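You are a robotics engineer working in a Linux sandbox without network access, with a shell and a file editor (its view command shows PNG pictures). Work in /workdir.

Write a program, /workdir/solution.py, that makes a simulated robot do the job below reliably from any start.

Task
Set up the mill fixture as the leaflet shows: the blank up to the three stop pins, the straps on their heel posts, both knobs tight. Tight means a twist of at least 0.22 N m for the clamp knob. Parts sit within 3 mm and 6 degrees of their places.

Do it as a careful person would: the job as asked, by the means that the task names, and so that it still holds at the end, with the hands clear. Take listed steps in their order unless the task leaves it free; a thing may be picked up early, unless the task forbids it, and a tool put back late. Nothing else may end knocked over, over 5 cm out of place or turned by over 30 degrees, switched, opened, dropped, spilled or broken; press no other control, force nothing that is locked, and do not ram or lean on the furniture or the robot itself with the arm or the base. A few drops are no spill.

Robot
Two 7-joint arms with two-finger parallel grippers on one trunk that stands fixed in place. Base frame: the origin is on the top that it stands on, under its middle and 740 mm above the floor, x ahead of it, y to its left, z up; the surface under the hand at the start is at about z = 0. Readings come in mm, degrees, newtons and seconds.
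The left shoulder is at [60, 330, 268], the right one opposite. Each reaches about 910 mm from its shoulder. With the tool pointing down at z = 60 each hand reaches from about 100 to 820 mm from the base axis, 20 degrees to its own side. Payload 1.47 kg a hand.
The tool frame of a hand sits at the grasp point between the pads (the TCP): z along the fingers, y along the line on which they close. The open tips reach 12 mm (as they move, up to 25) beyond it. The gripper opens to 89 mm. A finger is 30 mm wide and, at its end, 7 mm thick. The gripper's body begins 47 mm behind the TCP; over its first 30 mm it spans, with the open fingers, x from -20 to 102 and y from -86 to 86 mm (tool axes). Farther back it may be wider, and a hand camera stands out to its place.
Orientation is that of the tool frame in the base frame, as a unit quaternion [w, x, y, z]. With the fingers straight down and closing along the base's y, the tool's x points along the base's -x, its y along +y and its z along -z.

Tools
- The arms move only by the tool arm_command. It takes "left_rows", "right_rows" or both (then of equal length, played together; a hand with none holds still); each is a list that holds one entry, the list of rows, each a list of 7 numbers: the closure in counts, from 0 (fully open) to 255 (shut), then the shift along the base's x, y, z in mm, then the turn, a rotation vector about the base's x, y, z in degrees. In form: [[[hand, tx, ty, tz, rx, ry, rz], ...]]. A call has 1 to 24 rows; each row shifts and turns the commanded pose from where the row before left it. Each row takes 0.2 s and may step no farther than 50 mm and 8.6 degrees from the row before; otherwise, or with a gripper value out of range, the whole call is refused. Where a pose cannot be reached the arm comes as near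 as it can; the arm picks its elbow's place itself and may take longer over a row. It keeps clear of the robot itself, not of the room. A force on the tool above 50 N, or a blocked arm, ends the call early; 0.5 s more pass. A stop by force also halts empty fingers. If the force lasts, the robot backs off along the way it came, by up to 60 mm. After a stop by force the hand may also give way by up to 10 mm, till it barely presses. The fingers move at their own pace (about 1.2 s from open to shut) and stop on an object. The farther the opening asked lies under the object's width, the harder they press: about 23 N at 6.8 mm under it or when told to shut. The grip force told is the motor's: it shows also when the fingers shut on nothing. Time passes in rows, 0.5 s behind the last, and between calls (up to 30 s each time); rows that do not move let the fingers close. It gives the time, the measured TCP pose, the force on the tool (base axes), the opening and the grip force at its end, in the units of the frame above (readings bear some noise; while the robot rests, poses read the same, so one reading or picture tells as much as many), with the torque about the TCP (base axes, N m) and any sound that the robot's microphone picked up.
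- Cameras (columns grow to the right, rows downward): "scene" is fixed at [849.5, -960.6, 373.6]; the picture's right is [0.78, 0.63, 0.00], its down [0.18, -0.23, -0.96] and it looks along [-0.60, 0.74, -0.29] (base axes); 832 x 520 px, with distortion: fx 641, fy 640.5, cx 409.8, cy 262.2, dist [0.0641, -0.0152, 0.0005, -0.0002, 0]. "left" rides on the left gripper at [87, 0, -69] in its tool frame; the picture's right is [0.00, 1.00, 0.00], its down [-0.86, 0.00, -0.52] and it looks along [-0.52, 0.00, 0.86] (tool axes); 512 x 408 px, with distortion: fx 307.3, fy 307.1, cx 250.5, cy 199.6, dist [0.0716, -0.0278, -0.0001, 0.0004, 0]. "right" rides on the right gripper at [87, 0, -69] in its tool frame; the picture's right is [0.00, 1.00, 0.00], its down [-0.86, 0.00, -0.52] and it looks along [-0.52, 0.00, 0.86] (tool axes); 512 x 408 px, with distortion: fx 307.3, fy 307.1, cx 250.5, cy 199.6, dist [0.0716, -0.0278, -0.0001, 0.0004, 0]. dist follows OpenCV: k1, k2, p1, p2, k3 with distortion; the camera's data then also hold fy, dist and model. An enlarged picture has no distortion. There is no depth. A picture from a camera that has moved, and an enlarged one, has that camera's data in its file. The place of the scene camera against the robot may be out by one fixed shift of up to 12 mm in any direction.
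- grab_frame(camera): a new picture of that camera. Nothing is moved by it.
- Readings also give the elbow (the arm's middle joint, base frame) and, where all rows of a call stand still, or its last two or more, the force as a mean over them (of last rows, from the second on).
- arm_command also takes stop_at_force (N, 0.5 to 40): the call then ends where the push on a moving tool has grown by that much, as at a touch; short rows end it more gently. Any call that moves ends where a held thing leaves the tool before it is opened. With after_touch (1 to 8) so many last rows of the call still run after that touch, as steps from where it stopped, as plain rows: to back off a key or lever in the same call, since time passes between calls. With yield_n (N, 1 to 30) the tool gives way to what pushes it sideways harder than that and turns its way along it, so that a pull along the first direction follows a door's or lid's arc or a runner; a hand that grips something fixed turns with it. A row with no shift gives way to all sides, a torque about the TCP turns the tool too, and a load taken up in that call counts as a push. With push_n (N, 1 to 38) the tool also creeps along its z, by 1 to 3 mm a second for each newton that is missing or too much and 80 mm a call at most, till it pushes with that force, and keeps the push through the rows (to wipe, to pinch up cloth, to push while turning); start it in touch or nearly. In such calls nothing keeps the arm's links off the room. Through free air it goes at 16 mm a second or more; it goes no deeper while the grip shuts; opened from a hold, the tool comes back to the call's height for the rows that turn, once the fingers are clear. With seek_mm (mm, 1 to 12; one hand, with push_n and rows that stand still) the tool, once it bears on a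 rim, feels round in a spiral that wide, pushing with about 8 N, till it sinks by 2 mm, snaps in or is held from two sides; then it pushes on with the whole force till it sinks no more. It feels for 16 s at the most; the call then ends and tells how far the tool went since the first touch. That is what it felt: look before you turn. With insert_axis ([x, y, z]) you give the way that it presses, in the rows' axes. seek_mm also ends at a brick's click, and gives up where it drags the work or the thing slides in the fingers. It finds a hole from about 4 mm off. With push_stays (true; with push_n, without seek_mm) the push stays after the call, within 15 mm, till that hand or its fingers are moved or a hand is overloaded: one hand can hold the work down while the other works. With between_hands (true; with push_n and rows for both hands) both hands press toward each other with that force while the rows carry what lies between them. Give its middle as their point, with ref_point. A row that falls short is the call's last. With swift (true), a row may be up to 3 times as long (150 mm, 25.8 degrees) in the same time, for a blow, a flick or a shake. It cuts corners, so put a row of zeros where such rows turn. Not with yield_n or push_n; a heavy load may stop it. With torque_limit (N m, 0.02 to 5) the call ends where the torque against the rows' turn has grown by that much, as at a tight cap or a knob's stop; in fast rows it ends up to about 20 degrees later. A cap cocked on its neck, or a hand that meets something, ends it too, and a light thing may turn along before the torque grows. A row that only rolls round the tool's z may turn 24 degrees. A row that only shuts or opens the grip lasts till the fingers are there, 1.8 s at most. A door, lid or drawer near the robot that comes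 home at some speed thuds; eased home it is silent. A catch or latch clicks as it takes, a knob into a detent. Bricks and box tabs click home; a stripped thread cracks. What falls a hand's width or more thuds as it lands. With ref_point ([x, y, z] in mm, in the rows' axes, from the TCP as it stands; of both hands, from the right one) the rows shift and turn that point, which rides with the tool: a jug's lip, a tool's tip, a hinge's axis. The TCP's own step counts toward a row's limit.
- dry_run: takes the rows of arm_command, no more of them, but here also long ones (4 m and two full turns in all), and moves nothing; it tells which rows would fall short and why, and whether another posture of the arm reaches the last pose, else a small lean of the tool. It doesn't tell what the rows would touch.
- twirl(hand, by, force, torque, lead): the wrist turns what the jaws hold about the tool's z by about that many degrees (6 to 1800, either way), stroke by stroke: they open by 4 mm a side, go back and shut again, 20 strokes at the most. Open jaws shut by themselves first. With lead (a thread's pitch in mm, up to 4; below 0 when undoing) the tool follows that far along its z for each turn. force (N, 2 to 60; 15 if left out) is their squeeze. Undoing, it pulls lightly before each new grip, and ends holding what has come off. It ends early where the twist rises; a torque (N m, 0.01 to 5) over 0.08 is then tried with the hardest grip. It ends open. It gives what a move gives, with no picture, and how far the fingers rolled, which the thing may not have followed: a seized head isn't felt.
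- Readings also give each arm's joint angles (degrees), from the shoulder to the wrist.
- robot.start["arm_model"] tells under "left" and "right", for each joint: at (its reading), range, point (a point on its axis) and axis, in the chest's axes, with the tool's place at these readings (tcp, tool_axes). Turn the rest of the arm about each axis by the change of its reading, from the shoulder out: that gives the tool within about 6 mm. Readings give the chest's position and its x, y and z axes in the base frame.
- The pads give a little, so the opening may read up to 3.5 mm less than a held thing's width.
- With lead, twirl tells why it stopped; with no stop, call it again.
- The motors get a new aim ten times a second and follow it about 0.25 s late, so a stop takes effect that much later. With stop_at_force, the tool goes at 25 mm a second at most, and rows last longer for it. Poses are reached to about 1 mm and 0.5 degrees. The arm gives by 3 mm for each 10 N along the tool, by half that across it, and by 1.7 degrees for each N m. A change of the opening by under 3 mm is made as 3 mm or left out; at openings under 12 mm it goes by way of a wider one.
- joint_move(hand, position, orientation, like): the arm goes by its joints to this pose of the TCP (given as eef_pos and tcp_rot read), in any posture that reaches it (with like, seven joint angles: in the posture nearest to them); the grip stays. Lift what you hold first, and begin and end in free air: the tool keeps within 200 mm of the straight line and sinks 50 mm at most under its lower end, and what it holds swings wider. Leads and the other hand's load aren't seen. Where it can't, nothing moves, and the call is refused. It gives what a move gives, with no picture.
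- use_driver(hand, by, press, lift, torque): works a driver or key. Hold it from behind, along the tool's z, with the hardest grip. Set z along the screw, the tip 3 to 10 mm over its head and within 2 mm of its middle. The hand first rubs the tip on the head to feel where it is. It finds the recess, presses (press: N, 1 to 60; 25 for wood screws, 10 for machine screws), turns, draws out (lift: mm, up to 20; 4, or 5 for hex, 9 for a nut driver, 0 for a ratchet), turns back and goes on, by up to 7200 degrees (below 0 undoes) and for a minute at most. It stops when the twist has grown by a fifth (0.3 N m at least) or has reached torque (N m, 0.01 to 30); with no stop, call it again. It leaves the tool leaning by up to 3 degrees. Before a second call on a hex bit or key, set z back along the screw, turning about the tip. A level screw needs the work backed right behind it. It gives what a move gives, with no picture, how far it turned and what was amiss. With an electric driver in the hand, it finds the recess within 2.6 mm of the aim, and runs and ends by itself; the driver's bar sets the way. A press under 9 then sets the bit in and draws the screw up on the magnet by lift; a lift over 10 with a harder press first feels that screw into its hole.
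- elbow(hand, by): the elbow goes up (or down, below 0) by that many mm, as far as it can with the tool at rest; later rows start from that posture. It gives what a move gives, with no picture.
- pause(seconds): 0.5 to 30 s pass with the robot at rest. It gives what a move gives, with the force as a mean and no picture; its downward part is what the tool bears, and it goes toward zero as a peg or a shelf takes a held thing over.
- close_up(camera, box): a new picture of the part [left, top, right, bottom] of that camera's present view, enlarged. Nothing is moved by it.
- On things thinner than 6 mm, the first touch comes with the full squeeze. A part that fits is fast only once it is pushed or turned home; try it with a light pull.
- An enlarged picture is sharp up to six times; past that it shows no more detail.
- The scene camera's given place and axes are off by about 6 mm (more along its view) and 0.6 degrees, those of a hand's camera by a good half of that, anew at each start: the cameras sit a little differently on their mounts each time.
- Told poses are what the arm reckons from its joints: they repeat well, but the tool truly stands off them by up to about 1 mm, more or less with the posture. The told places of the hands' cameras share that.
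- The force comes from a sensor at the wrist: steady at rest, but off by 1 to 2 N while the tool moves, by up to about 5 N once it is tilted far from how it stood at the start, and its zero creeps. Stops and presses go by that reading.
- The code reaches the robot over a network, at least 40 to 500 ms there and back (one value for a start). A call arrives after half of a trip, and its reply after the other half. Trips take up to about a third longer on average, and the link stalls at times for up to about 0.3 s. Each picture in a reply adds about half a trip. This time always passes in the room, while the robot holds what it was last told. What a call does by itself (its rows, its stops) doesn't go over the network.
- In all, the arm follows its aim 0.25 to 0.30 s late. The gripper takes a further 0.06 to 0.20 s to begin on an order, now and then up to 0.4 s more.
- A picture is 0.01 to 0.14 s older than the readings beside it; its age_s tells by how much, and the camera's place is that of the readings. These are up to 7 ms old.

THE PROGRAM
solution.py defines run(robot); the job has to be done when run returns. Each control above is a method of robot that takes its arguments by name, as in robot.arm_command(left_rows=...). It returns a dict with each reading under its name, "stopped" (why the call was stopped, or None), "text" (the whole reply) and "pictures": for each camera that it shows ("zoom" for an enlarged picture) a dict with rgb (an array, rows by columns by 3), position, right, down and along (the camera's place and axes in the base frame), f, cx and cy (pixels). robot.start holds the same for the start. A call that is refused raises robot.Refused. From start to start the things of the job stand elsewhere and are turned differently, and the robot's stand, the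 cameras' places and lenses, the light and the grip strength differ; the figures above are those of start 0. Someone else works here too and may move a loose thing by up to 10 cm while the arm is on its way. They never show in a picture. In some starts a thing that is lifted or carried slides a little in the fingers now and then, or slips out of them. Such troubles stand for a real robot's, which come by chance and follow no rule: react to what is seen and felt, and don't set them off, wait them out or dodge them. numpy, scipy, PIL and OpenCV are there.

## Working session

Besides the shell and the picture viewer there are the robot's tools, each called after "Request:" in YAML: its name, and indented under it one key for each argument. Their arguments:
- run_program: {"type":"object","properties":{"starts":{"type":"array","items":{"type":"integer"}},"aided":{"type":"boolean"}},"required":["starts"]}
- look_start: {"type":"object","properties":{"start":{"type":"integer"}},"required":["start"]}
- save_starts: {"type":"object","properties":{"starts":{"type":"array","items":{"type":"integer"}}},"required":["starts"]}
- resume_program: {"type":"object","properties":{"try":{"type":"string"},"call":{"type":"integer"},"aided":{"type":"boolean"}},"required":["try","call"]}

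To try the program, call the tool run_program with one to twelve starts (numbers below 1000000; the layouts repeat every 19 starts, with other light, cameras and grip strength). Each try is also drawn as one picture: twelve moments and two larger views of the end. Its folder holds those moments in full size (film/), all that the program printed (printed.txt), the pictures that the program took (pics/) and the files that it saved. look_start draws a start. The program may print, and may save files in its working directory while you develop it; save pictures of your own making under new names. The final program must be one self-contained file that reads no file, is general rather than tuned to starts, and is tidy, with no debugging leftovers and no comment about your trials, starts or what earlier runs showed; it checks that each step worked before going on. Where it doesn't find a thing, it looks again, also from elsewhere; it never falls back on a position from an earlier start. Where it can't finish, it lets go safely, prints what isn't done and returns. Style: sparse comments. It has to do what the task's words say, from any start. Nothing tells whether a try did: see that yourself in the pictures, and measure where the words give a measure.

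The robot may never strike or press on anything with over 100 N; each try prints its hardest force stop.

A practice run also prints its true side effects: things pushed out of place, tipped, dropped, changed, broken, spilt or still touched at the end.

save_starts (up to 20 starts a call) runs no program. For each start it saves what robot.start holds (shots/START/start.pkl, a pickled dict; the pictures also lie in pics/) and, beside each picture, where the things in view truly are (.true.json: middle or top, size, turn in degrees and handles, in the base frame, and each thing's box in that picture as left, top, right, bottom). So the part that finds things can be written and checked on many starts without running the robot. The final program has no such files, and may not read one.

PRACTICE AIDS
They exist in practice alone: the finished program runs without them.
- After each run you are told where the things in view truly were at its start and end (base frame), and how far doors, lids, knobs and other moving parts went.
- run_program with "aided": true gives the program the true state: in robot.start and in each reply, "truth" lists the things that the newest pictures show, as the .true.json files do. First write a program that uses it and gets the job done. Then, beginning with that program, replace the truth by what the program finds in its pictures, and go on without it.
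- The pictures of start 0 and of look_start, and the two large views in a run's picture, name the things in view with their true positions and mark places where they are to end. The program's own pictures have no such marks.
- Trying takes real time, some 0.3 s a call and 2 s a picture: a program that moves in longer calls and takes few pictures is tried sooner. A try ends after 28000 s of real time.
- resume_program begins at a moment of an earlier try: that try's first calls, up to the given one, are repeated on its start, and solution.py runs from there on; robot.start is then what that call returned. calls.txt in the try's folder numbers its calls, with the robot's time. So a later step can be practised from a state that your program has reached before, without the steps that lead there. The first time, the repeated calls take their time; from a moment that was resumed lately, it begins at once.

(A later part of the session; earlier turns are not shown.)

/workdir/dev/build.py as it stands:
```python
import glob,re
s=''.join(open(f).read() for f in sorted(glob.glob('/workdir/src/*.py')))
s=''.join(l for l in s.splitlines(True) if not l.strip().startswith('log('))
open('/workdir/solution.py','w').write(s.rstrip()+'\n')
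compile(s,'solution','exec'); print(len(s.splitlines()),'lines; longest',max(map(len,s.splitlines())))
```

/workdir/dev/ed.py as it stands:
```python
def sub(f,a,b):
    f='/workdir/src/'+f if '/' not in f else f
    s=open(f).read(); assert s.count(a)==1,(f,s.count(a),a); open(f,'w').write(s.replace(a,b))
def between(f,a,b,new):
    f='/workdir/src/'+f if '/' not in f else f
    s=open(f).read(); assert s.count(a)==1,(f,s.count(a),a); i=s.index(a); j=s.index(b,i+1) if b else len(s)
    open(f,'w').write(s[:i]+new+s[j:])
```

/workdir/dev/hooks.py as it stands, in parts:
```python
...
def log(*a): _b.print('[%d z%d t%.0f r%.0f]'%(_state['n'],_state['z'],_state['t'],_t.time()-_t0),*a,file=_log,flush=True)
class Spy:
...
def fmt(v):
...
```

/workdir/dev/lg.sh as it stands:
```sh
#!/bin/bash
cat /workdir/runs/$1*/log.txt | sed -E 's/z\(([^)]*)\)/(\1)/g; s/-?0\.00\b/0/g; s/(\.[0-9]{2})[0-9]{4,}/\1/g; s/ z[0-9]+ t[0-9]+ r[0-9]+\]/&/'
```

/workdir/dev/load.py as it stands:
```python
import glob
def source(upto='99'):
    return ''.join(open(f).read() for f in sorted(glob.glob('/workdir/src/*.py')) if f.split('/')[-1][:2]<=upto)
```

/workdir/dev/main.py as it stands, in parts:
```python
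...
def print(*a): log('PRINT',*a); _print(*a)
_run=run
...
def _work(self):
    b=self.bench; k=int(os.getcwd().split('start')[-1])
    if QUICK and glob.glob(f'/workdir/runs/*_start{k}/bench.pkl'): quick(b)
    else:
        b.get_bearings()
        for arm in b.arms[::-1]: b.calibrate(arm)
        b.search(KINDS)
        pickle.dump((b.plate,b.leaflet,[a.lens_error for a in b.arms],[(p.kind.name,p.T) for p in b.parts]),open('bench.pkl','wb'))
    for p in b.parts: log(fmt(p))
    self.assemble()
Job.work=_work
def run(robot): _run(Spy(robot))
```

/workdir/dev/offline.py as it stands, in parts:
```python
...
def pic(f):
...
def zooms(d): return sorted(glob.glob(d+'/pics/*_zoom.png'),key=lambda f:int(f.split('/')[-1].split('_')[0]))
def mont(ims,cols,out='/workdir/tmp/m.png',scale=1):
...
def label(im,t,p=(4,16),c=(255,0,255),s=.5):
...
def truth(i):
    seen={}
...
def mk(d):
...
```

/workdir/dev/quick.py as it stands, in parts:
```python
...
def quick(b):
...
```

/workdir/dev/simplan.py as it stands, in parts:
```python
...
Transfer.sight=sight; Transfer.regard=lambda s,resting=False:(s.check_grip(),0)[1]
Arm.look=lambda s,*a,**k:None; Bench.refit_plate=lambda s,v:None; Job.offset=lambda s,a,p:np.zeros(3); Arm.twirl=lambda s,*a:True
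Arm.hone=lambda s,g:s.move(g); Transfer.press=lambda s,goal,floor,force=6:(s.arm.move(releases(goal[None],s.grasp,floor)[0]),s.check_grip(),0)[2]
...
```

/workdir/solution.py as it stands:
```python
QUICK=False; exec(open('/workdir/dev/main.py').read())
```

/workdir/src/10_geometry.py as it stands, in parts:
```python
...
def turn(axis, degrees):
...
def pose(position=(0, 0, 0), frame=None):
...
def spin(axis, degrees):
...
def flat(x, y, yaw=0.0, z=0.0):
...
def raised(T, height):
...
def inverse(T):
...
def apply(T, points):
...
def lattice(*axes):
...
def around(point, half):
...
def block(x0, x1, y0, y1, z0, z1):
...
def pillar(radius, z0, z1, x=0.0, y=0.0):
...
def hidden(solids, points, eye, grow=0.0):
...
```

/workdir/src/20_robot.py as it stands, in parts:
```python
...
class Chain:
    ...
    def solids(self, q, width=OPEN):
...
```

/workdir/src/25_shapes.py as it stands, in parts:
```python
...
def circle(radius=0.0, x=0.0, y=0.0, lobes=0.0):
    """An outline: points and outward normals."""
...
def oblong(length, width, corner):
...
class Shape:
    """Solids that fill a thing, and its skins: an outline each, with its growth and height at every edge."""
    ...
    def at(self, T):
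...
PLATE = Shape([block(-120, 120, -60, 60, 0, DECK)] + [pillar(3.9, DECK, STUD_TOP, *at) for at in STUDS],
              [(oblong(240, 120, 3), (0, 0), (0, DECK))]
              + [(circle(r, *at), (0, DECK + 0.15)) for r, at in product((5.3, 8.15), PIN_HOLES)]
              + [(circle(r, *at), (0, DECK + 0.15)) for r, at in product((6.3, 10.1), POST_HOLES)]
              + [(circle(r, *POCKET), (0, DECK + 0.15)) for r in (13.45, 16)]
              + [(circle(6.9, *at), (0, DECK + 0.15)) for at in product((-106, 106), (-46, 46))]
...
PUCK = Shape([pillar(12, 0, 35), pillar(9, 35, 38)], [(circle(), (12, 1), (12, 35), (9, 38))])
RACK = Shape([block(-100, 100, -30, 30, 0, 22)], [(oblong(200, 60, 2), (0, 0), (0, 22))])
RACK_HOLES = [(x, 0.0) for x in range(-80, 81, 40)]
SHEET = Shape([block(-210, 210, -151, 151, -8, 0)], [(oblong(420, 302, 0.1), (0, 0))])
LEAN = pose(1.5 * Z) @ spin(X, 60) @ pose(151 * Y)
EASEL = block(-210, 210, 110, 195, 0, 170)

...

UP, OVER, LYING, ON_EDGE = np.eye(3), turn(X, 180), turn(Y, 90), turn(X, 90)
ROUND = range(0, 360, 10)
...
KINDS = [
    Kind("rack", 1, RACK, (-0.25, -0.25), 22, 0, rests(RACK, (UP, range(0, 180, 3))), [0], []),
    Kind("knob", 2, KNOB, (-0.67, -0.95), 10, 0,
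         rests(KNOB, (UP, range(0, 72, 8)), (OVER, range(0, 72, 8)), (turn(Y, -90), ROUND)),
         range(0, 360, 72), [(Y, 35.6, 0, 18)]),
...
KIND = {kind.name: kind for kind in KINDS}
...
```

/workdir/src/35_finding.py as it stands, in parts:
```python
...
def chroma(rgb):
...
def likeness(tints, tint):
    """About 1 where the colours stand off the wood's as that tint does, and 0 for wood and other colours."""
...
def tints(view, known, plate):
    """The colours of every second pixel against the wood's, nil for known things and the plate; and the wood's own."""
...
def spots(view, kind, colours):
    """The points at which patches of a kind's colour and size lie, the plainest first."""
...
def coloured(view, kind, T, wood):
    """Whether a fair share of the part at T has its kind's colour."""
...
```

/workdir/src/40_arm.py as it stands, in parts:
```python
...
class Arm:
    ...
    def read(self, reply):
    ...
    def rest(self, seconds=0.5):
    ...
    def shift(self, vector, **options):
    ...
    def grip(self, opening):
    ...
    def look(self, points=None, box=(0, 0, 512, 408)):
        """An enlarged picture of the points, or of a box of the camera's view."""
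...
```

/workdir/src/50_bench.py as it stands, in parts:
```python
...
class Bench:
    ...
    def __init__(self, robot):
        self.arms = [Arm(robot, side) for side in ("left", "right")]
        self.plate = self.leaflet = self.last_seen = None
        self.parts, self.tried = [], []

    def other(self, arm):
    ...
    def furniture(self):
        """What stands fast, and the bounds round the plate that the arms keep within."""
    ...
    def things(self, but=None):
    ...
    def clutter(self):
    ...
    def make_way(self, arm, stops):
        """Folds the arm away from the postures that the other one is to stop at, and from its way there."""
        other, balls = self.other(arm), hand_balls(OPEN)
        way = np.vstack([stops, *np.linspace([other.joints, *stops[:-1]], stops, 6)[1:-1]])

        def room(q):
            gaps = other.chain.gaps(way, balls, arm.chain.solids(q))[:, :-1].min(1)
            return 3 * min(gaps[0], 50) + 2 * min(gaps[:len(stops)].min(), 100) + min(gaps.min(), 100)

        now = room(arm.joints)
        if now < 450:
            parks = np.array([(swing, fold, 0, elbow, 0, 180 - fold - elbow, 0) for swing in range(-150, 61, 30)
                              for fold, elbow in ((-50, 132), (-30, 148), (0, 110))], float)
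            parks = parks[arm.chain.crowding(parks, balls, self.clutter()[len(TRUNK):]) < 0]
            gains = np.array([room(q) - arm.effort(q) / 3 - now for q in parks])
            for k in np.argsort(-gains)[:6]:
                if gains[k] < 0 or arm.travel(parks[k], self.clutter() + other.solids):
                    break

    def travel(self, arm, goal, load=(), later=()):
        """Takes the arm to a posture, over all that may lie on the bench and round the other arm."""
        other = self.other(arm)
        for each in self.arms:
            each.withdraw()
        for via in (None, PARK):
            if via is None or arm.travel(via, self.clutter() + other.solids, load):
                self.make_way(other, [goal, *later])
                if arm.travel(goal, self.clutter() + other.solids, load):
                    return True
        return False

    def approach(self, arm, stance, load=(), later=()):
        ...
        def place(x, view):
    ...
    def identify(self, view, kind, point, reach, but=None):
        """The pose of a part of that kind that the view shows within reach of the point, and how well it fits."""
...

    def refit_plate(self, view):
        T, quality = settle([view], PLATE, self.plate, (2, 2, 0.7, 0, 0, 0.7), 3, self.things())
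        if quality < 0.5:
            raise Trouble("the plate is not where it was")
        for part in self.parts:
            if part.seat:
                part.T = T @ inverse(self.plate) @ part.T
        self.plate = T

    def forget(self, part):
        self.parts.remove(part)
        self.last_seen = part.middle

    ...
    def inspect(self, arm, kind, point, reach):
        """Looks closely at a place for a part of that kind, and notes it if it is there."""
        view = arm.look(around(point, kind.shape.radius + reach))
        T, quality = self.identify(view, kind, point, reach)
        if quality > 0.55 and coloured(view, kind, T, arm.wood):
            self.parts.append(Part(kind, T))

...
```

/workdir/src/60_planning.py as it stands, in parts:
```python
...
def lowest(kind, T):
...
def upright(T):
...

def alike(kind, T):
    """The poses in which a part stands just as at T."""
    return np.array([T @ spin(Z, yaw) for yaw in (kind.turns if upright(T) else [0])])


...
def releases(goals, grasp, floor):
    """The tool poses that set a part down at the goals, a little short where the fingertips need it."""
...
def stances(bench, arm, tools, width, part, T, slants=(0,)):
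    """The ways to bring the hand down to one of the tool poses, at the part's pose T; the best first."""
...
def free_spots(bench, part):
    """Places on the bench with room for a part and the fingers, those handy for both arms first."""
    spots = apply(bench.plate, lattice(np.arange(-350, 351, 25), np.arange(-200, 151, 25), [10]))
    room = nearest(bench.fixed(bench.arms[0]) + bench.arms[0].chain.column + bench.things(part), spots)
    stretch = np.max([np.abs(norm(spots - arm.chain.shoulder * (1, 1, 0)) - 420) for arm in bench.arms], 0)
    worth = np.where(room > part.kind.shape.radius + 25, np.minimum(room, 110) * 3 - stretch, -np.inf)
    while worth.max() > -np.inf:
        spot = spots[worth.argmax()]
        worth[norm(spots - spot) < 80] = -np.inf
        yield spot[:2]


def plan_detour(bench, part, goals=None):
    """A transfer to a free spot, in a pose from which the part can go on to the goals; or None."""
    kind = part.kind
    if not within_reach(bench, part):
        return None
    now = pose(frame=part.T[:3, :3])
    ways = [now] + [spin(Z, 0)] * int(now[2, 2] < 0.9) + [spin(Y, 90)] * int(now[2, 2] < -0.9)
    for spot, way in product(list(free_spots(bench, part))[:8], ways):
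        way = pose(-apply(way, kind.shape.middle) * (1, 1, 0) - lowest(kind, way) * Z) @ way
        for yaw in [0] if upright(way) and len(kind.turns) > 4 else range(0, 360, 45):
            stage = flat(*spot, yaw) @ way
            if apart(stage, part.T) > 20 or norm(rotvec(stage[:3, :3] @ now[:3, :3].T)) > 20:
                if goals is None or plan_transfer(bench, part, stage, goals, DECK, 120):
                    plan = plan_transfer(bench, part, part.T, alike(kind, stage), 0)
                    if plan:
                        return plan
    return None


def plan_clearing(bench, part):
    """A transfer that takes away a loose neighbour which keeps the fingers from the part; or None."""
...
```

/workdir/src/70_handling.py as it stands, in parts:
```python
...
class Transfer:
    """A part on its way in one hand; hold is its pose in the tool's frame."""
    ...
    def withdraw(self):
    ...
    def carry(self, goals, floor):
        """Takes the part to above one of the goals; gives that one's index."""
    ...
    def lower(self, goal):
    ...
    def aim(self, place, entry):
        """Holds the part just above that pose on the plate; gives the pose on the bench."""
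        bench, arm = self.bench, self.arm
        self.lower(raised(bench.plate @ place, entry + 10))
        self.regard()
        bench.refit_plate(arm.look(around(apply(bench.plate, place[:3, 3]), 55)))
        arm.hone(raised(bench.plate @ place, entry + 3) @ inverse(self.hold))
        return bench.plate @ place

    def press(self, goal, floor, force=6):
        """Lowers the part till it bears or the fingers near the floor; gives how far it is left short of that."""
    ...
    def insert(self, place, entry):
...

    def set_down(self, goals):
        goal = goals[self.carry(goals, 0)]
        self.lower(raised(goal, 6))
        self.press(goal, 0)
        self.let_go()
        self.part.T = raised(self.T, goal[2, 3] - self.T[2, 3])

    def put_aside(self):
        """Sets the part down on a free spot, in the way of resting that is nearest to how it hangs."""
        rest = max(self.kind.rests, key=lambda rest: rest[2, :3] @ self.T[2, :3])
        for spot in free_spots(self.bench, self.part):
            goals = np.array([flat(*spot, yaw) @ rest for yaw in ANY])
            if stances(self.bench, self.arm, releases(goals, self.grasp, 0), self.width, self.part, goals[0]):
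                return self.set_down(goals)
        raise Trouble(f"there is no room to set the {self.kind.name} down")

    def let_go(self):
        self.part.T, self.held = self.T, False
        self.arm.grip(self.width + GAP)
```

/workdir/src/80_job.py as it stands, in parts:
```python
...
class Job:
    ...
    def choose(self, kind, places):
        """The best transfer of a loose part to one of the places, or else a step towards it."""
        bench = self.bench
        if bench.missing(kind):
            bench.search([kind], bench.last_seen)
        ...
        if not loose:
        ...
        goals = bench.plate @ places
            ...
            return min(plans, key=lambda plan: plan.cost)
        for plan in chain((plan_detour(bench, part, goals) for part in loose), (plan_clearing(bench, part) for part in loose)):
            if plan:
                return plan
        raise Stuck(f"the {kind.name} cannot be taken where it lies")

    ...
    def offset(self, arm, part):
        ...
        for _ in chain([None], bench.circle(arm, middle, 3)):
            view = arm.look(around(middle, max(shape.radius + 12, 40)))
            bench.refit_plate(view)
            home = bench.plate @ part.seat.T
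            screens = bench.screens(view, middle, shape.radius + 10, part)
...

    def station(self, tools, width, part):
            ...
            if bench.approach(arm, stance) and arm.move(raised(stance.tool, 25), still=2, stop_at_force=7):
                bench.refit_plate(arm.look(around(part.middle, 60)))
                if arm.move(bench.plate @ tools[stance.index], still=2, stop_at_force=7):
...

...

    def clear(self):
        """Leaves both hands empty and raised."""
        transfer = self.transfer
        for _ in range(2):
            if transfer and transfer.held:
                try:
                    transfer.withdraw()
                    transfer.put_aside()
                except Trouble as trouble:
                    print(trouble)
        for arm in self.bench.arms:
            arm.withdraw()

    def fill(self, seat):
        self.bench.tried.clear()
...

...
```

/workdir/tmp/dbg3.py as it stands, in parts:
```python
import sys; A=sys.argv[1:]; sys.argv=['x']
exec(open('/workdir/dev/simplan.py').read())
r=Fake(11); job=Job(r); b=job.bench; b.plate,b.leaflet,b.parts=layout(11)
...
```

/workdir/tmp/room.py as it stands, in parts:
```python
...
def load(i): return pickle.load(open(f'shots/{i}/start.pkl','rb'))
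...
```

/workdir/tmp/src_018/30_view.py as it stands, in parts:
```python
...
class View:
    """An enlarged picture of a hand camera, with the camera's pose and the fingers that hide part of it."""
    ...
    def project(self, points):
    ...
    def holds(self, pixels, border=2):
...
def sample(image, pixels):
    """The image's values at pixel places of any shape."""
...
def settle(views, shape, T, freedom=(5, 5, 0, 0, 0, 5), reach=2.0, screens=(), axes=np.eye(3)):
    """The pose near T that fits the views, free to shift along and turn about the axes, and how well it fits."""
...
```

View /workdir/tmp/m.png

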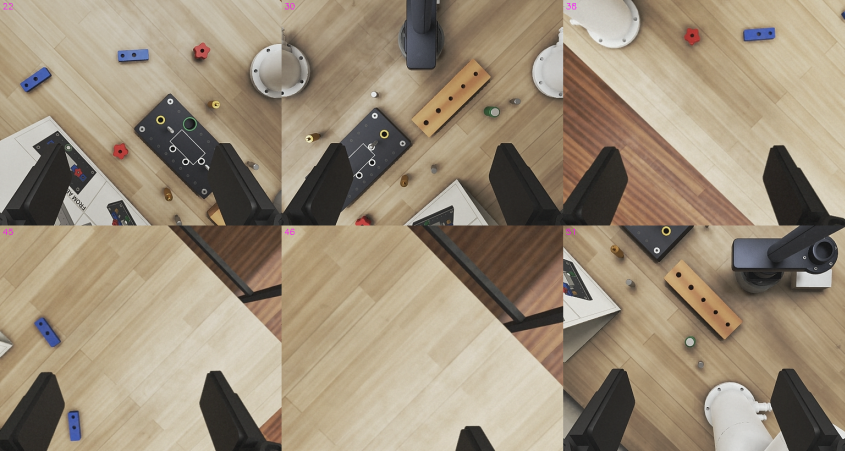

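```bash
cd /workdir/tmp; cat > dbg5.py <<'E'
exec(open('/workdir/dev/offline.py').read())
ims=[]
for d in sorted(glob.glob('/workdir/runs/0[012][0-9]_start*')):
    if not glob.glob(d+'/bench.pkl'): continue
    k=int(d.split('start')[1]); t=[t for t in truth(k) if t['name']=='pin rack']
    if not t: print(k,'no rack truth'); continue
    T=flat(*t[0]['centre'][:2],t[0]['yaw']); le=pickle.load(open(d+'/bench.pkl','rb'))[2]
    for f in zooms(d)[18:60]:
        p=json.load(open(f[:-4]+'.json'))
        if p['f']>330: continue
        v=View(pic(f),np.zeros(6),OPEN); c=apply(T,lattice((-100,100),(-30,30),[22]))
        if v.holds(v.project(c)).all() and not hidden(v.fingers,c,v.eye,3).any():
            pts=apply(T,lattice(np.arange(-90,91,10),(-18,18),[22])); ch=np.median(chroma(sample(v.rgb,v.project(pts))),0)
            _,wood=tints(v,[],PLATE.solids[0].at(pose((5000,0,0))))
            holes=sample(v.rgb.max(2),v.project(apply(T,np.insert(RACK_HOLES,2,22,1))))/np.median(sample(v.rgb.max(2),v.project(pts)))
            print(d[14:],'wood',wood.round(2).tolist(),'tint',(ch-wood).round(2).tolist(),'like %.2f'%likeness(ch-wood,KIND['rack'].tint),holes.round(1))
            px=v.project(apply(T,lattice((-110,110),(-40,40),[22]))[[0,1,2]]).astype(np.float32)
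            ims.append(cv2.warpAffine(v.rgb,cv2.getAffineTransform(px,np.float32([[0,160],[0,0],[440,160]])),(440,160))); break
mont(ims,4,scale=.6)
E
python3 dbg5.py 2>&1 | sed -E 's/(\.[0-9]{2})[0-9]+/\1/g'
```

```text
008_start0 wood [-0.46, 0.10] tint [-0.23, 0.12] like 0.00 [0.4 0.4 0.3 0.2 0.2]
7 no rack truth
009_start10 wood [-0.36, 0.07] tint [-0.31, -0.0] like 0.25 [0.9 0.8 0.8 0.4 0.4]
009_start2 wood [-0.46, 0.17] tint [-0.25, 0.01] like 0.15 [0.3 0.3 0.2 0.3 0.2]
3 no rack truth
009_start4 wood [-0.47, 0.03] tint [-0.31, -0.03] like 0.39 [0.2 0.2 0.2 0.2 0.2]
009_start5 wood [-0.40, 0.09] tint [-0.33, 0.05] like 0.01 [0.7 0.8 0.7 0.4 0.3]
009_start6 wood [-0.34, 0.03] tint [-0.28, -0.00] like 0.28 [0.1 0.1 0.2 0.2 0.1]
009_start8 wood [-0.38, 0.11] tint [-0.28, 0.05] like 0.00 [0.6 0.6 0.5 0.4 0.4]
019_start11 wood [-0.31, 0.07] tint [-0.27, -0.02] like 0.37 [0.2 0.2 0.2 0.2 0.2]
019_start13 wood [-0.41, 0.09] tint [-0.37, 0.02] like 0.11 [0.3 0.2 0.2 0.2 0.2]
14 no rack truth
019_start15 wood [-0.37, 0.02] tint [-0.28, 0.05] like 0.03 [0.6 0.7 0.6 0.4 0.5]
019_start17 wood [-0.46, 0.11] tint [-0.23, 0.05] like 0.00 [0.3 0.2 0.2 0.2 0.2]
022_start32 wood [-0.46, 0.03] tint [-0.34, -0.01] like 0.34 [1. 1. 1. 1. 1.]
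33 no rack truth
022_start36 wood [-0.31, 0.11] tint [-0.25, 0.03] like 0.10 [0.6 0.7 0.7 0.4 0.5]
```

View /workdir/tmp/m.png

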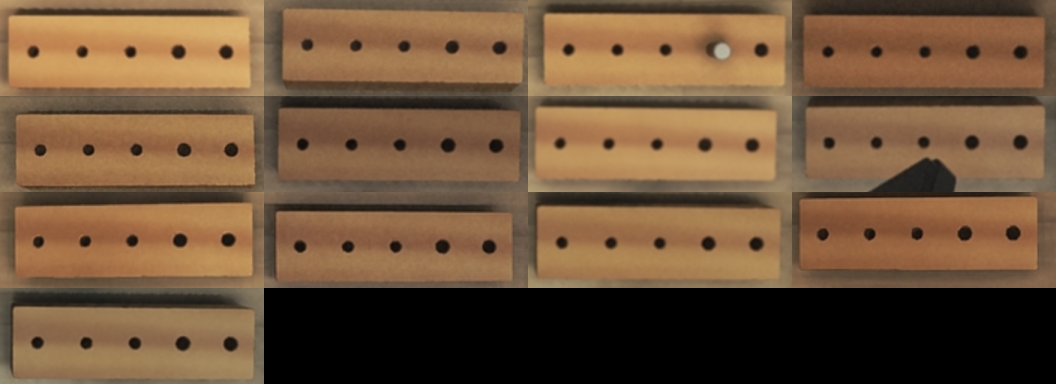

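```bash
cd /workdir; python3 - <<'E'
exec(open('/workdir/dev/ed.py').read())
sub('25_shapes.py','''RACK = Shape([block(-100, 100, -30, 30, 0, 22)], [(oblong(200, 60, 2), (0, 0), (0, 22))])
RACK_HOLES = [(x, 0.0) for x in range(-80, 81, 40)]
''','''RACK_HOLES = [(x, 0.0) for x in range(-80, 81, 40)]
RACK = Shape([block(-100, 100, -30, 30, 0, 22)],
             [(oblong(200, 60, 2), (0, 0), (0, 22))] + [(circle(5, *at), (0, 22)) for at in RACK_HOLES])
''')
sub('25_shapes.py','RACK, (-0.25, -0.25), 22','RACK, (-0.29, 0.0), 22')
sub('25_shapes.py','(turn(Y, -90), ROUND)),','(LYING, ROUND), (turn(Y, -59), ROUND)),')
sub('25_shapes.py','turn(X, 180), turn(Y, 90), turn(X, 90)','turn(X, 180), turn(Y, -90), turn(X, 90)')
sub('50_bench.py','(-30, 148), (0, 110))','(-30, 148), (15, 95))')
sub('50_bench.py','self.parts, self.tried = [], []','self.parts, self.unknown, self.tried = [], [], []')
sub('60_planning.py','bench.arms[0].chain.column + bench.things(part), spots)','bench.arms[0].chain.column + bench.things(part) + bench.unknown, spots)')
sub('60_planning.py','''    ways = [now] + [spin(Z, 0)] * int(now[2, 2] < 0.9) + [spin(Y, 90)] * int(now[2, 2] < -0.9)
''','''    ways = [pose(frame=LYING)] if overturned(now) else [now] if upright(now) else [pose(), now]
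''')
sub('60_planning.py','''def alike(kind, T):''','''def overturned(T):
    return T[2, 2] < -0.9


def alike(kind, T):''')
sub('80_job.py','''        for plan in chain((plan_detour(bench, part, goals) for part in loose), (plan_clearing(bench, part) for part in loose)):
            if plan:''','''        for plan in chain((plan_detour(bench, part, goals) for part in loose),
                          (plan_detour(bench, part) for part in loose if overturned(part.T)),
                          (plan_clearing(bench, part) for part in loose)):
            if plan:''')
between('70_handling.py','    def set_down(self, goals):','    def put_aside','''    def set_down(self, goals):
        goal = goals[self.carry(goals, 0)]
        try:
            self.lower(raised(goal, 6))
        except Trouble:
            self.bench.unknown.append(pillar(50, 0, 40, *goal[:2, 3]))
            raise
        self.press(goal, 0)
        self.let_go()
        self.part.T = raised(self.T, goal[2, 3] - self.T[2, 3])

''')
sub('70_handling.py','''    def let_go(self):''','''    def abandon(self):
        """Lowers the part on to whatever is under it, and leaves it there."""
        self.arm.shift(-lowest(self.kind, self.T) * Z, step=4, stop_at_force=5)
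        self.let_go()
        self.bench.forget(self.part)

    def let_go(self):''')
between('80_job.py','    def clear(self):','    def fill(','''    def clear(self):
        """Leaves both hands empty and raised."""
        transfer = self.transfer
        for way_out in [Transfer.put_aside] * 4 + [Transfer.abandon]:
            if transfer and transfer.held:
                try:
                    transfer.withdraw()
                    way_out(transfer)
                except Trouble as trouble:
                    print(trouble)
        for arm in self.bench.arms:
            arm.withdraw()

''')
E
cd tmp; cat > dbg6.py <<'E'
exec(open('/workdir/dev/offline.py').read())
k,b=mk('/workdir/runs/022_start33'); le=pickle.load(open('/workdir/runs/022_start33/bench.pkl','rb'))[2]
b.parts=[p for p in b.parts if p.kind.name!='rack']; Z_=zooms('/workdir/runs/022_start33'); kind=KIND['rack']
for i in (22,30,38,45,51):
    v=View(pic(Z_[i-1]),np.zeros(6),OPEN); c,wood=tints(v,b.furniture()[:-3]+b.things()+PLATE.at(b.plate),PLATE.solids[0].at(b.plate))
    for pt in spots(v,kind,c)[:4]:
        T,q=b.identify(v,kind,pt,70); print(i,pt,T[:2,3] if T is not None else None,round(q,2),T is not None and coloured(v,kind,T,wood))
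v=View(pic(Z_[45]),np.zeros(6),OPEN); T,q=b.identify(v,kind,np.array([797.4,-772.5,11]),70); print(q)
E
python3 dbg6.py; cd ..; python3 dev/build.py
```

```text
22 [  37.2 -106.5   11. ] [103.5 -75.7] 0.2 False
22 [446.7 -94.4  11. ] [380.2 -69.5] 0.36 True
22 [212.   52.2  11. ] [243.8  11.2] 0.23 True
22 [ 717.3 -334.1   11. ] [ 690.6 -287.1] 0.24 False
30 [ 81.6 116.8  11. ] [124.8  72.6] 0.93 True
30 [328.6 352.2  11. ] [296.1 304.6] 0.36 False
38 [ -70.  -433.4   11. ] [ -44.  -389.6] 0.22 False
38 [ 101.7 -827.9   11. ] [  56.8 -817.9] 0.13 True
38 [ -82.8 -711.9   11. ] [ -41.9 -669.7] 0.35 True
38 [ 164.6 -339.8   11. ] [ 218.9 -361.6] 0.27 True
45 [ 417.7 -871.5   11. ] [ 427.9 -829.9] 0.05 True
45 [ 860.7 -722.5   11. ] [ 819.3 -735.2] 0.53 True
45 [ 685.3 -840.4   11. ] [ 747.6 -808.2] 0.33 True
45 [ 713.9 -339.5   11. ] [ 707.5 -389.9] 0.32 False
51 [ 88.2 105.5  11. ] [124.6  69. ] 0.95 True
0.5307914582662787
1665 lines; longest 131
```

```bash
cd /workdir; for k in knob strap puck blank post pin; do echo $k $(grep -h "identify View $k" runs/0{19,22}_*/log.txt | awk '{print $NF}' | tr -d ')' | awk '$1>0.4' | sort -n | head -24| tr '\n' ' '); done; for d in 30 32 36; do dev/lg.sh 022_start$d | grep "PRINT\|REFUSED\|reach\|blocked\|fall short" | cut -c1-220; done
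```

```text
knob 0.65 0.67 0.67 0.68 0.68 0.68 0.70 0.71 0.71 0.71 0.77 0.78 0.79 0.79 0.80 0.81 0.82 0.83 0.83 0.83 0.84 0.85 0.86 0.86
strap 0.44 0.46 0.46 0.54 0.55 0.70 0.75 0.79 0.80 0.82 0.83 0.85 0.86 0.87 0.87 0.88 0.90 0.90 0.91 0.91 0.91 0.91 0.91 0.92
puck 0.41 0.68 0.79 0.81 0.83 0.85 0.85 0.86 0.87 0.88 0.89 0.90 0.91 0.93
blank 0.42 0.43 0.47 0.56 0.73 0.75 0.76 0.82 0.83 0.85 0.86 0.87 0.87 0.88 0.88 0.89 0.90 0.92 0.92
post 0.41 0.70 0.71 0.72 0.75 0.75 0.75 0.75 0.76 0.76 0.76 0.76 0.78 0.79 0.79 0.80 0.82 0.83 0.83 0.84 0.84 0.85 0.85 0.88
pin 0.42 0.42 0.44 0.44 0.45 0.45 0.45 0.45 0.50 0.56 0.67 0.68 0.69 0.70 0.71 0.71 0.72 0.72 0.73 0.73 0.74 0.74 0.74 0.74
[577 z116 t1216 r1122] PRINT The fixture is set up.
[632 z133 t1416 r1274] PRINT The fixture is set up.
[215 z80 t360 r350] PRINT blank: the blank is no longer there
[674 z145 t1355 r1297] PRINT The fixture is set up.
```

Request:
run_program:
  starts: [38,40,41,44,45,52]

```text
start 38: the program ran to its end; ended at 1119 s after 596 calls; force stops 0; side effects: none; picture: runs/023_start38/film.png
truly, at the start (base frame, mm): stop pin middle [117.0, -92.0, 16.0], turned -146.0 degrees; stop pin middle [71.0, -158.0, 16.0], turned 77.0 degrees; stop pin middle [189.0, -94.0, 16.0], turned -154.0 degrees; heel post middle [400.0, -114.0, 23.0], turned -160.0 degrees; heel post middle [205.0, -159.0, 23.0], turned -27.0 degrees; aluminium blank middle [236.0, -390.0, 13.0], turned 51.0 degrees; strap clamp middle [381.0, -454.0, 5.0], turned 87.0 degrees; strap clamp middle [568.0, -464.0, 5.0], turned -36.0 degrees; height puck middle [26.0, -126.0, 19.0], turned -139.0 degrees; clamp knob middle [507.0, -516.0, 12.0], turned -124.0 degrees; clamp knob middle [638.0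, -334.0, 12.0], turned 65.0 degrees; fixture leaflet middle [627.0, -99.0, 133.0], turned -43.0 degrees; pin rack middle [267.0, -72.0, 11.0], turned -45.0 degrees
truly, at the end (base frame, mm): stop pin middle [420.0, -256.0, 23.0], turned -90.0 degrees; stop pin middle [451.0, -287.0, 23.0], turned 157.0 degrees; stop pin middle [382.0, -258.0, 23.0], turned -135.0 degrees; heel post middle [352.0, -227.0, 30.0], turned 172.0 degrees; heel post middle [480.0, -355.0, 30.0], turned -116.0 degrees; aluminium blank middle [416.0, -290.0, 33.0], turned -45.0 degrees; strap clamp middle [370.0, -245.0, 50.0], turned 135.0 degrees; strap clamp middle [463.0, -338.0, 50.0], turned -44.0 degrees; height puck middle [412.0, -346.0, 23.0], turned -154.0 degrees; clamp knob middle [460.0, -337.0, 66.0], turned -133.0 degrees; clamp knob middle [371.0, -245.0, 66.0], turned 87.0 degrees; pin rack middle [267.0, -72.0, 11.0], turned -45.0 degrees; fixture leaflet middle [627.0, -99.0, 133.0], turned -43.0 degrees
The fixture is set up.

start 40: the program ran to its end; ended at 1281 s after 628 calls; force stops 0; side effects: none; picture: runs/023_start40/film.png
truly, at the start (base frame, mm): stop pin middle [597.0, 465.0, 16.0], turned 173.0 degrees; stop pin middle [493.0, 562.0, 16.0], turned 123.0 degrees; stop pin middle [537.0, 323.0, 25.0], turned -103.0 degrees; heel post middle [251.0, 359.0, 23.0], turned -6.0 degrees; heel post middle [369.0, 54.0, 23.0], turned 128.0 degrees; aluminium blank middle [708.0, 358.0, 13.0], turned 16.0 degrees; strap clamp middle [472.0, 130.0, 5.0], turned -26.0 degrees; strap clamp middle [78.0, 64.0, 5.0], turned -147.0 degrees; height puck middle [583.0, 544.0, 19.0], turned -126.0 degrees; clamp knob middle [167.0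, 5.0, 12.0], turned 22.0 degrees; clamp knob middle [242.0, -19.0, 12.0], turned 171.0 degrees; fixture leaflet middle [605.0, 36.0, 133.0], turned -134.0 degrees
truly, at the end (base frame, mm): stop pin middle [379.0, 254.0, 23.0], turned -158.0 degrees; stop pin middle [380.0, 217.0, 23.0], turned 0.0 degrees; stop pin middle [349.0, 185.0, 23.0], turned -112.0 degrees; heel post middle [281.0, 157.0, 30.0], turned -156.0 degrees; heel post middle [410.0, 285.0, 30.0], turned -156.0 degrees; aluminium blank middle [346.0, 221.0, 33.0], turned -135.0 degrees; strap clamp middle [392.0, 267.0, 50.0], turned 45.0 degrees; strap clamp middle [299.0, 175.0, 50.0], turned -135.0 degrees; height puck middle [290.0, 224.0, 23.0], turned 178.0 degrees; clamp knob middle [300.0, 177.0, 66.0], turned 70.0 degrees; clamp knob middle [389.0, 266.0, 66.0], turned -171.0 degrees; pin rack middle [567.0, 352.0, 11.0], turned -137.0 degrees; fixture leaflet middle [605.0, 36.0, 133.0], turned -134.0 degrees
strap 2: the strap is no longer there
height puck: the plate is not where it was
The fixture is set up.

start 41: the program ran to its end; ended at 1233 s after 641 calls; force stops 0; side effects: none; picture: runs/023_start41/film.png
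truly, at the start (base frame, mm): stop pin middle [388.0, 466.0, 16.0], turned -43.0 degrees; stop pin middle [500.0, 360.0, 7.0], turned 137.0 degrees; stop pin middle [446.0, 494.0, 16.0], turned 123.0 degrees; heel post middle [699.0, 266.0, 23.0], turned 154.0 degrees; heel post middle [725.0, 594.0, 23.0], turned -81.0 degrees; aluminium blank middle [751.0, 501.0, 13.0], turned -70.0 degrees; strap clamp middle [345.0, 359.0, 5.0], turned 45.0 degrees; height puck middle [536.0, 434.0, 19.0], turned -16.0 degrees; clamp knob middle [482.0, 390.0, 12.0], turned 47.0 degrees; clamp knob middle [192.0, 128.0, 12.0], turned 43.0 degrees; fixture leaflet middle [531.0, -2.0, 133.0], turned -127.0 degrees; pin rack middle [635.0, 369.0, 11.0], turned -135.0 degrees
truly, at the end (base frame, mm): stop pin middle [451.0, 217.0, 23.0], turned -158.0 degrees; stop pin middle [420.0, 185.0, 23.0], turned -112.0 degrees; stop pin middle [449.0, 254.0, 23.0], turned -45.0 degrees; heel post middle [480.0, 285.0, 30.0], turned -160.0 degrees; heel post middle [352.0, 156.0, 30.0], turned -111.0 degrees; aluminium blank middle [417.0, 221.0, 33.0], turned -135.0 degrees; strap clamp middle [369.0, 173.0, 50.0], turned -134.0 degrees; strap clamp middle [463.0, 268.0, 50.0], turned 45.0 degrees; height puck middle [361.0, 225.0, 23.0], turned 104.0 degrees; clamp knob middle [462.0, 267.0, 66.0], turned 67.0 degrees; clamp knob middle [372.0, 175.0, 66.0], turned -8.0 degrees; fixture leaflet middle [531.0, -2.0, 133.0], turned -127.0 degrees; pin rack middle [635.0, 369.0, 11.0], turned -135.0 degrees; spares carton middle [232.0, -486.0, 30.0], turned -137.0 degrees
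blank: the blank is not up to the pins
The fixture is set up.

start 44: the program ran to its end; ended at 1414 s after 684 calls; force stops 0; side effects: none; picture: runs/023_start44/film.png
truly, at the start (base frame, mm): stop pin middle [610.0, 244.0, 16.0], turned 158.0 degrees; stop pin middle [537.0, 433.0, 16.0], turned -74.0 degrees; stop pin middle [477.0, 517.0, 16.0], turned 21.0 degrees; heel post middle [505.0, 482.0, 23.0], turned -115.0 degrees; heel post middle [335.0, 559.0, 23.0], turned 120.0 degrees; aluminium blank middle [242.0, 476.0, 13.0], turned 2.0 degrees; strap clamp middle [186.0, 93.0, 5.0], turned 129.0 degrees; strap clamp middle [139.0, -140.0, 5.0], turned 169.0 degrees; height puck middle [697.0, 388.0, 19.0], turned -83.0 degrees; clamp knob middle [229.0, 321.0, 12.0], turned 122.0 degrees; clamp knob middle [90.0, -36.0, 12.0], turned -159.0 degrees; fixture leaflet middle [461.0, 54.0, 133.0], turned -137.0 degrees; pin rack middle [564.0, 369.0, 11.0], turned -135.0 degrees
truly, at the end (base frame, mm): stop pin middle [349.0, 185.0, 23.0], turned 135.0 degrees; stop pin middle [379.0, 254.0, 23.0], turned 135.0 degrees; stop pin middle [380.0, 217.0, 23.0], turned -112.0 degrees; heel post middle [409.0, 285.0, 30.0], turned -86.0 degrees; heel post middle [281.0, 156.0, 30.0], turned -60.0 degrees; aluminium blank middle [346.0, 221.0, 33.0], turned -135.0 degrees; strap clamp middle [392.0, 267.0, 50.0], turned 45.0 degrees; strap clamp middle [299.0, 174.0, 50.0], turned -135.0 degrees; height puck middle [290.0, 225.0, 23.0], turned 51.0 degrees; clamp knob middle [299.0, 176.0, 66.0], turned 141.0 degrees; clamp knob middle [389.0, 265.0, 66.0], turned -154.0 degrees; fixture leaflet middle [461.0, 54.0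, 133.0], turned -137.0 degrees; pin rack middle [564.0, 369.0, 11.0], turned -135.0 degrees; spares carton middle [161.0, -486.0, 30.0], turned -137.0 degrees
knob 2: the knob is no longer there
The fixture is set up.

start 45: the program ran to its end; ended at 1193 s after 620 calls; force stops 0; side effects: none; picture: runs/023_start45/film.png
truly, at the start (base frame, mm): stop pin middle [317.0, 285.0, 16.0], turned 93.0 degrees; stop pin middle [464.0, 362.0, 16.0], turned -142.0 degrees; stop pin middle [561.0, 239.0, 7.0], turned 49.0 degrees; heel post middle [583.0, 442.0, 23.0], turned 15.0 degrees; heel post middle [681.0, 386.0, 9.0], turned -135.0 degrees; aluminium blank middle [718.0, 577.0, 13.0], turned -37.0 degrees; strap clamp middle [294.0, 34.0, 5.0], turned -111.0 degrees; strap clamp middle [233.0, 275.0, 5.0], turned 83.0 degrees; height puck middle [711.0, 436.0, 19.0], turned 13.0 degrees; clamp knob middle [191.0, 42.0, 12.0], turned -103.0 degrees; clamp knob middle [163.0, -26.0, 12.0], turned -56.0 degrees; fixture leaflet middle [534.0, -23.0, 133.0], turned -129.0 degrees; pin rack middle [699.0, 299.0, 11.0], turned -136.0 degrees
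truly, at the end (base frame, mm): stop pin middle [449.0, 254.0, 23.0], turned -22.0 degrees; stop pin middle [451.0, 217.0, 23.0], turned 45.0 degrees; stop pin middle [420.0, 185.0, 23.0], turned -22.0 degrees; heel post middle [480.0, 285.0, 30.0], turned 45.0 degrees; heel post middle [352.0, 156.0, 30.0], turned -136.0 degrees; aluminium blank middle [417.0, 221.0, 33.0], turned 45.0 degrees; strap clamp middle [463.0, 268.0, 50.0], turned 45.0 degrees; strap clamp middle [369.0, 174.0, 50.0], turned -135.0 degrees; height puck middle [361.0, 225.0, 23.0], turned -47.0 degrees; clamp knob middle [371.0, 174.0, 66.0], turned -73.0 degrees; clamp knob middle [462.0, 266.0, 66.0], turned -7.0 degrees; fixture leaflet middle [534.0, -23.0, 133.0], turned -129.0 degrees; spares carton middle [232.0, -486.0, 30.0], turned -137.0 degrees; pin rack middle [699.0, 299.0, 11.0], turned -136.0 degrees
knob 1: the knob is no longer there
height puck: the plate is not where it was
The fixture is set up.

start 52: the program ran to its end; ended at 1324 s after 686 calls; force stops 0; side effects: none; picture: runs/023_start52/film.png
truly, at the start (base frame, mm): stop pin middle [132.0, 219.0, 16.0], turned 75.0 degrees; stop pin middle [118.0, -107.0, 16.0], turned 30.0 degrees; stop pin middle [293.0, 31.0, 16.0], turned -164.0 degrees; heel post middle [320.0, -38.0, 23.0], turned -17.0 degrees; heel post middle [218.0, -251.0, 23.0], turned 144.0 degrees; aluminium blank middle [-125.0, 21.0, 13.0], turned 0.0 degrees; strap clamp middle [404.0, -366.0, 5.0], turned 4.0 degrees; strap clamp middle [636.0, -308.0, 5.0], turned 34.0 degrees; height puck middle [156.0, 165.0, 19.0], turned 95.0 degrees; clamp knob middle [433.0, -138.0, 12.0], turned 101.0 degrees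; clamp knob middle [246.0, -374.0, 12.0], turned -96.0 degrees; fixture leaflet middle [536.0, -1.0, 133.0], turned -48.0 degrees
truly, at the end (base frame, mm): stop pin middle [309.0, -146.0, 23.0], turned 0.0 degrees; stop pin middle [278.0, -115.0, 23.0], turned 90.0 degrees; heel post middle [210.0, -85.0, 30.0], turned 57.0 degrees; heel post middle [339.0, -214.0, 30.0], turned -171.0 degrees; aluminium blank middle [274.0, -149.0, 33.0], turned 135.0 degrees; strap clamp middle [227.0, -103.0, 50.0], turned 134.0 degrees; strap clamp middle [321.0, -196.0, 50.0], turned -45.0 degrees; height puck middle [270.0, -205.0, 23.0], turned 71.0 degrees; clamp knob middle [320.0, -194.0, 66.0], turned 86.0 degrees; clamp knob middle [230.0, -104.0, 66.0], turned 13.0 degrees; fixture leaflet middle [536.0, -1.0, 133.0], turned -48.0 degrees; pin rack middle [126.0, 69.0, 11.0], turned -45.0 degrees
height puck: the plate is not where it was
height puck: the plate is not where it was
height puck: the plate is not where it was
height puck: the plate is not where it was
height puck: the plate is not where it was
height puck: the plate is not where it was
height puck: the plate is not where it was
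height puck: the plate is not where it was
height puck: the plate is not where it was
height puck: the plate is not where it was
gave up on the height puck
Not done: height puck
```

```bash
cd /workdir/tmp; tail -30 ../runs/023_start52/calls.txt | cut -c1-170; cat > dbg7.py <<'E'
exec(open('/workdir/dev/offline.py').read())
ims=[]
for d,idx in (('023_start52',(-13,-12,-11,-10,-9,-1)),('023_start45',(-6,-5,-4,-3,-2,-1)),('023_start40',(-6,-5,-4,-3,-2,-1))):
    Z_=zooms('/workdir/runs/'+d); ims+=[label(np.ascontiguousarray(pic(Z_[i])['rgb']),d[4:]+' %d'%i) for i in idx]
mont(ims,6,scale=0.5)
E
python3 dbg7.py
```

```text
657 1285.3 s pause
658 1285.5 s close_up
659 1287.1 s arm_command
660 1288.9 s arm_command
661 1292.5 s joint_move
662 1294.6 s joint_move
663 1295.8 s pause
664 1296.0 s close_up
665 1300.2 s arm_command
666 1300.4 s close_up
667 1300.9 s close_up
668 1302.3 s arm_command
669 1303.6 s arm_command
670 1304.9 s arm_command
671 1306.2 s arm_command
672 1308.1 s arm_command
673 1316.0 s arm_command
674 1317.3 s arm_command
675 1319.0 s arm_command
676 1319.2 s close_up
677 1320.8 s arm_command
678 1321.0 s close_up
679 1321.3 s close_up
680 1321.6 s close_up
681 1321.9 s close_up
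682 1322.2 s close_up
683 1322.5 s close_up
684 1322.8 s close_up
685 1323.2 s close_up
686 1323.5 s close_up
```

View /workdir/tmp/m.png

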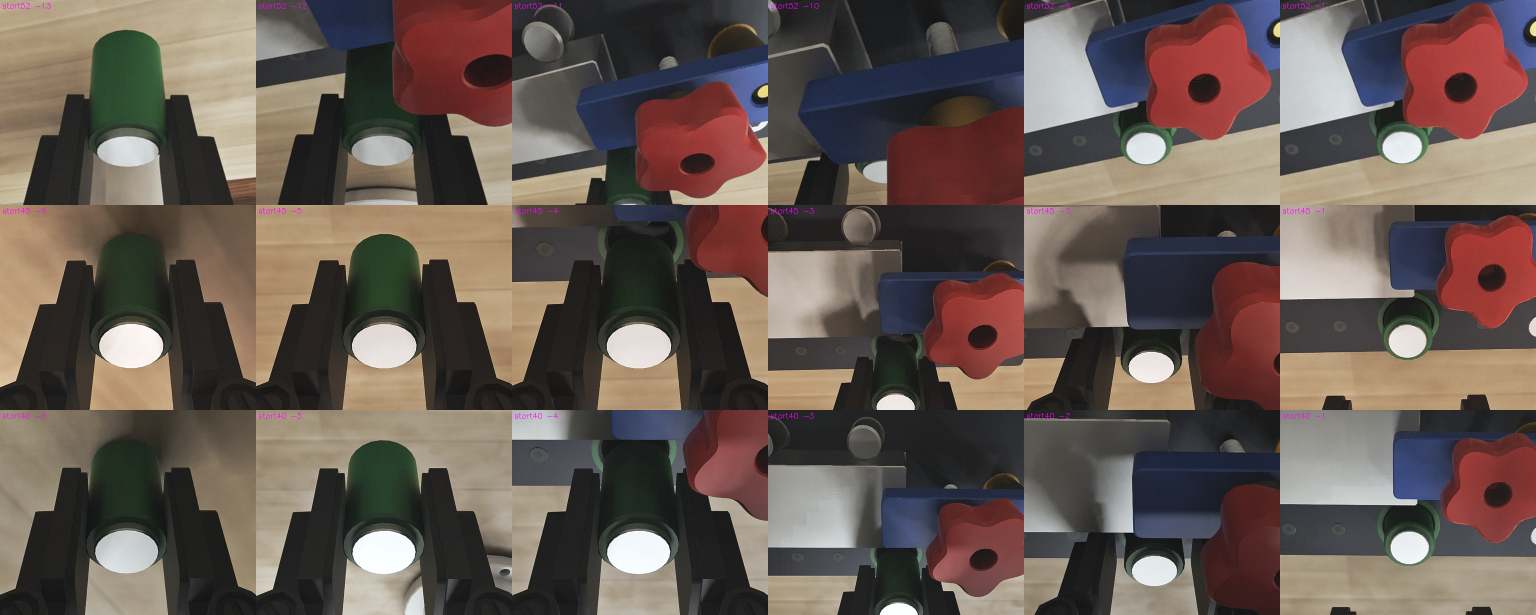

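```bash
cd /workdir; python3 - <<'E'
exec(open('/workdir/dev/ed.py').read())
between('50_bench.py','    def refit_plate(self, view):','    def forget(','''    def refit_plate(self, arm, point, half):
        """Takes the plate's pose anew, where enough of it shows round the point or else farther out; gives the close view."""
        close = arm.look(around(point, half))
        for wide in (False, True):
            T, quality = settle([arm.look() if wide else close], PLATE, self.plate, (2, 2, 0.7, 0, 0, 0.7), 3, self.things())
            log('   plate', wide, fmt(inverse(self.plate) @ T), quality)
            if quality > 0.5:
                for part in self.parts:
                    if part.seat:
                        part.T = T @ inverse(self.plate) @ part.T
                self.plate = T
                break
        return close

''')
sub('70_handling.py','bench.refit_plate(arm.look(around(apply(bench.plate, place[:3, 3]), 55)))','bench.refit_plate(arm, apply(bench.plate, place[:3, 3]), 55)')
sub('80_job.py','''            view = arm.look(around(middle, max(shape.radius + 12, 40)))
            bench.refit_plate(view)
''','''            view = bench.refit_plate(arm, middle, max(shape.radius + 12, 40))
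''')
sub('80_job.py','bench.refit_plate(arm.look(around(part.middle, 60)))','bench.refit_plate(arm, part.middle, 60)')
sub('50_bench.py','''        for via in (None, PARK):
            if via is None or arm.travel(via, self.clutter() + other.solids, load):
                self.make_way(other, [goal, *later])
                if arm.travel(goal, self.clutter() + other.solids, load):
                    return True
        return False
''','''        width = arm.width
        self.make_way(other, [goal, *later])
        if arm.travel(goal, self.clutter() + other.solids, load):
            return True
        if abs(arm.width - width) > 4 or not arm.travel(PARK, self.clutter() + other.solids, load):
            return False
        self.make_way(other, [goal, *later])
        return arm.travel(goal, self.clutter() + other.solids, load)
''')
sub('50_bench.py','if quality > 0.55 and coloured','if quality > 0.6 and coloured')
sub('/workdir/dev/simplan.py','Bench.refit_plate=lambda s,v:None','Bench.refit_plate=lambda s,*a:None')
s=open('/workdir/dev/main.py').read()
s=s.replace("def run(robot): _run(Spy(robot))","""DROPS=globals().get('DROPS',{})
_carry=Transfer.carry; _dropped=[]
def carry(self,goals,floor):
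    k=int(os.getcwd().split('start')[-1].split('_')[0]); todo=DROPS.get(k,[]); rng=np.random.default_rng(k+len(_dropped))
    if floor and todo.count(self.kind.name)>_dropped.count(self.kind.name):
        _dropped.append(self.kind.name); arm=self.arm
        st=stances(self.bench,arm,releases(goals,self.grasp,floor),self.width,self.part,goals[0])[0]
        q=arm.joints+rng.uniform(.1,.7)*(st.posture-arm.joints)+np.array([0,-3,0,0,0,rng.uniform(-5,25),0])
        self.bench.travel(arm,q); log('DROP',fmt(self.T)); arm.grip(self.width+10); arm.grip(0); arm.rest(1.5)
    return _carry(self,goals,floor)
Transfer.carry=carry
def run(robot): _run(Spy(robot))""")
s=s.replace("glob.glob(f'/workdir/runs/*_start{k}/bench.pkl'): quick(b)","glob.glob(f'/workdir/runs/*_start{k}/bench.pkl'): quick(b)")
open('/workdir/dev/main.py','w').write(s)
E
echo "QUICK=False; DROPS={57:['pin','knob'],58:['post','strap'],61:['blank','puck'],62:['pin','knob','knob'],65:['strap','post','puck'],66:['blank','pin','knob']}; exec(open('/workdir/dev/main.py').read())" > solution.py
```

```text
(no output)
```

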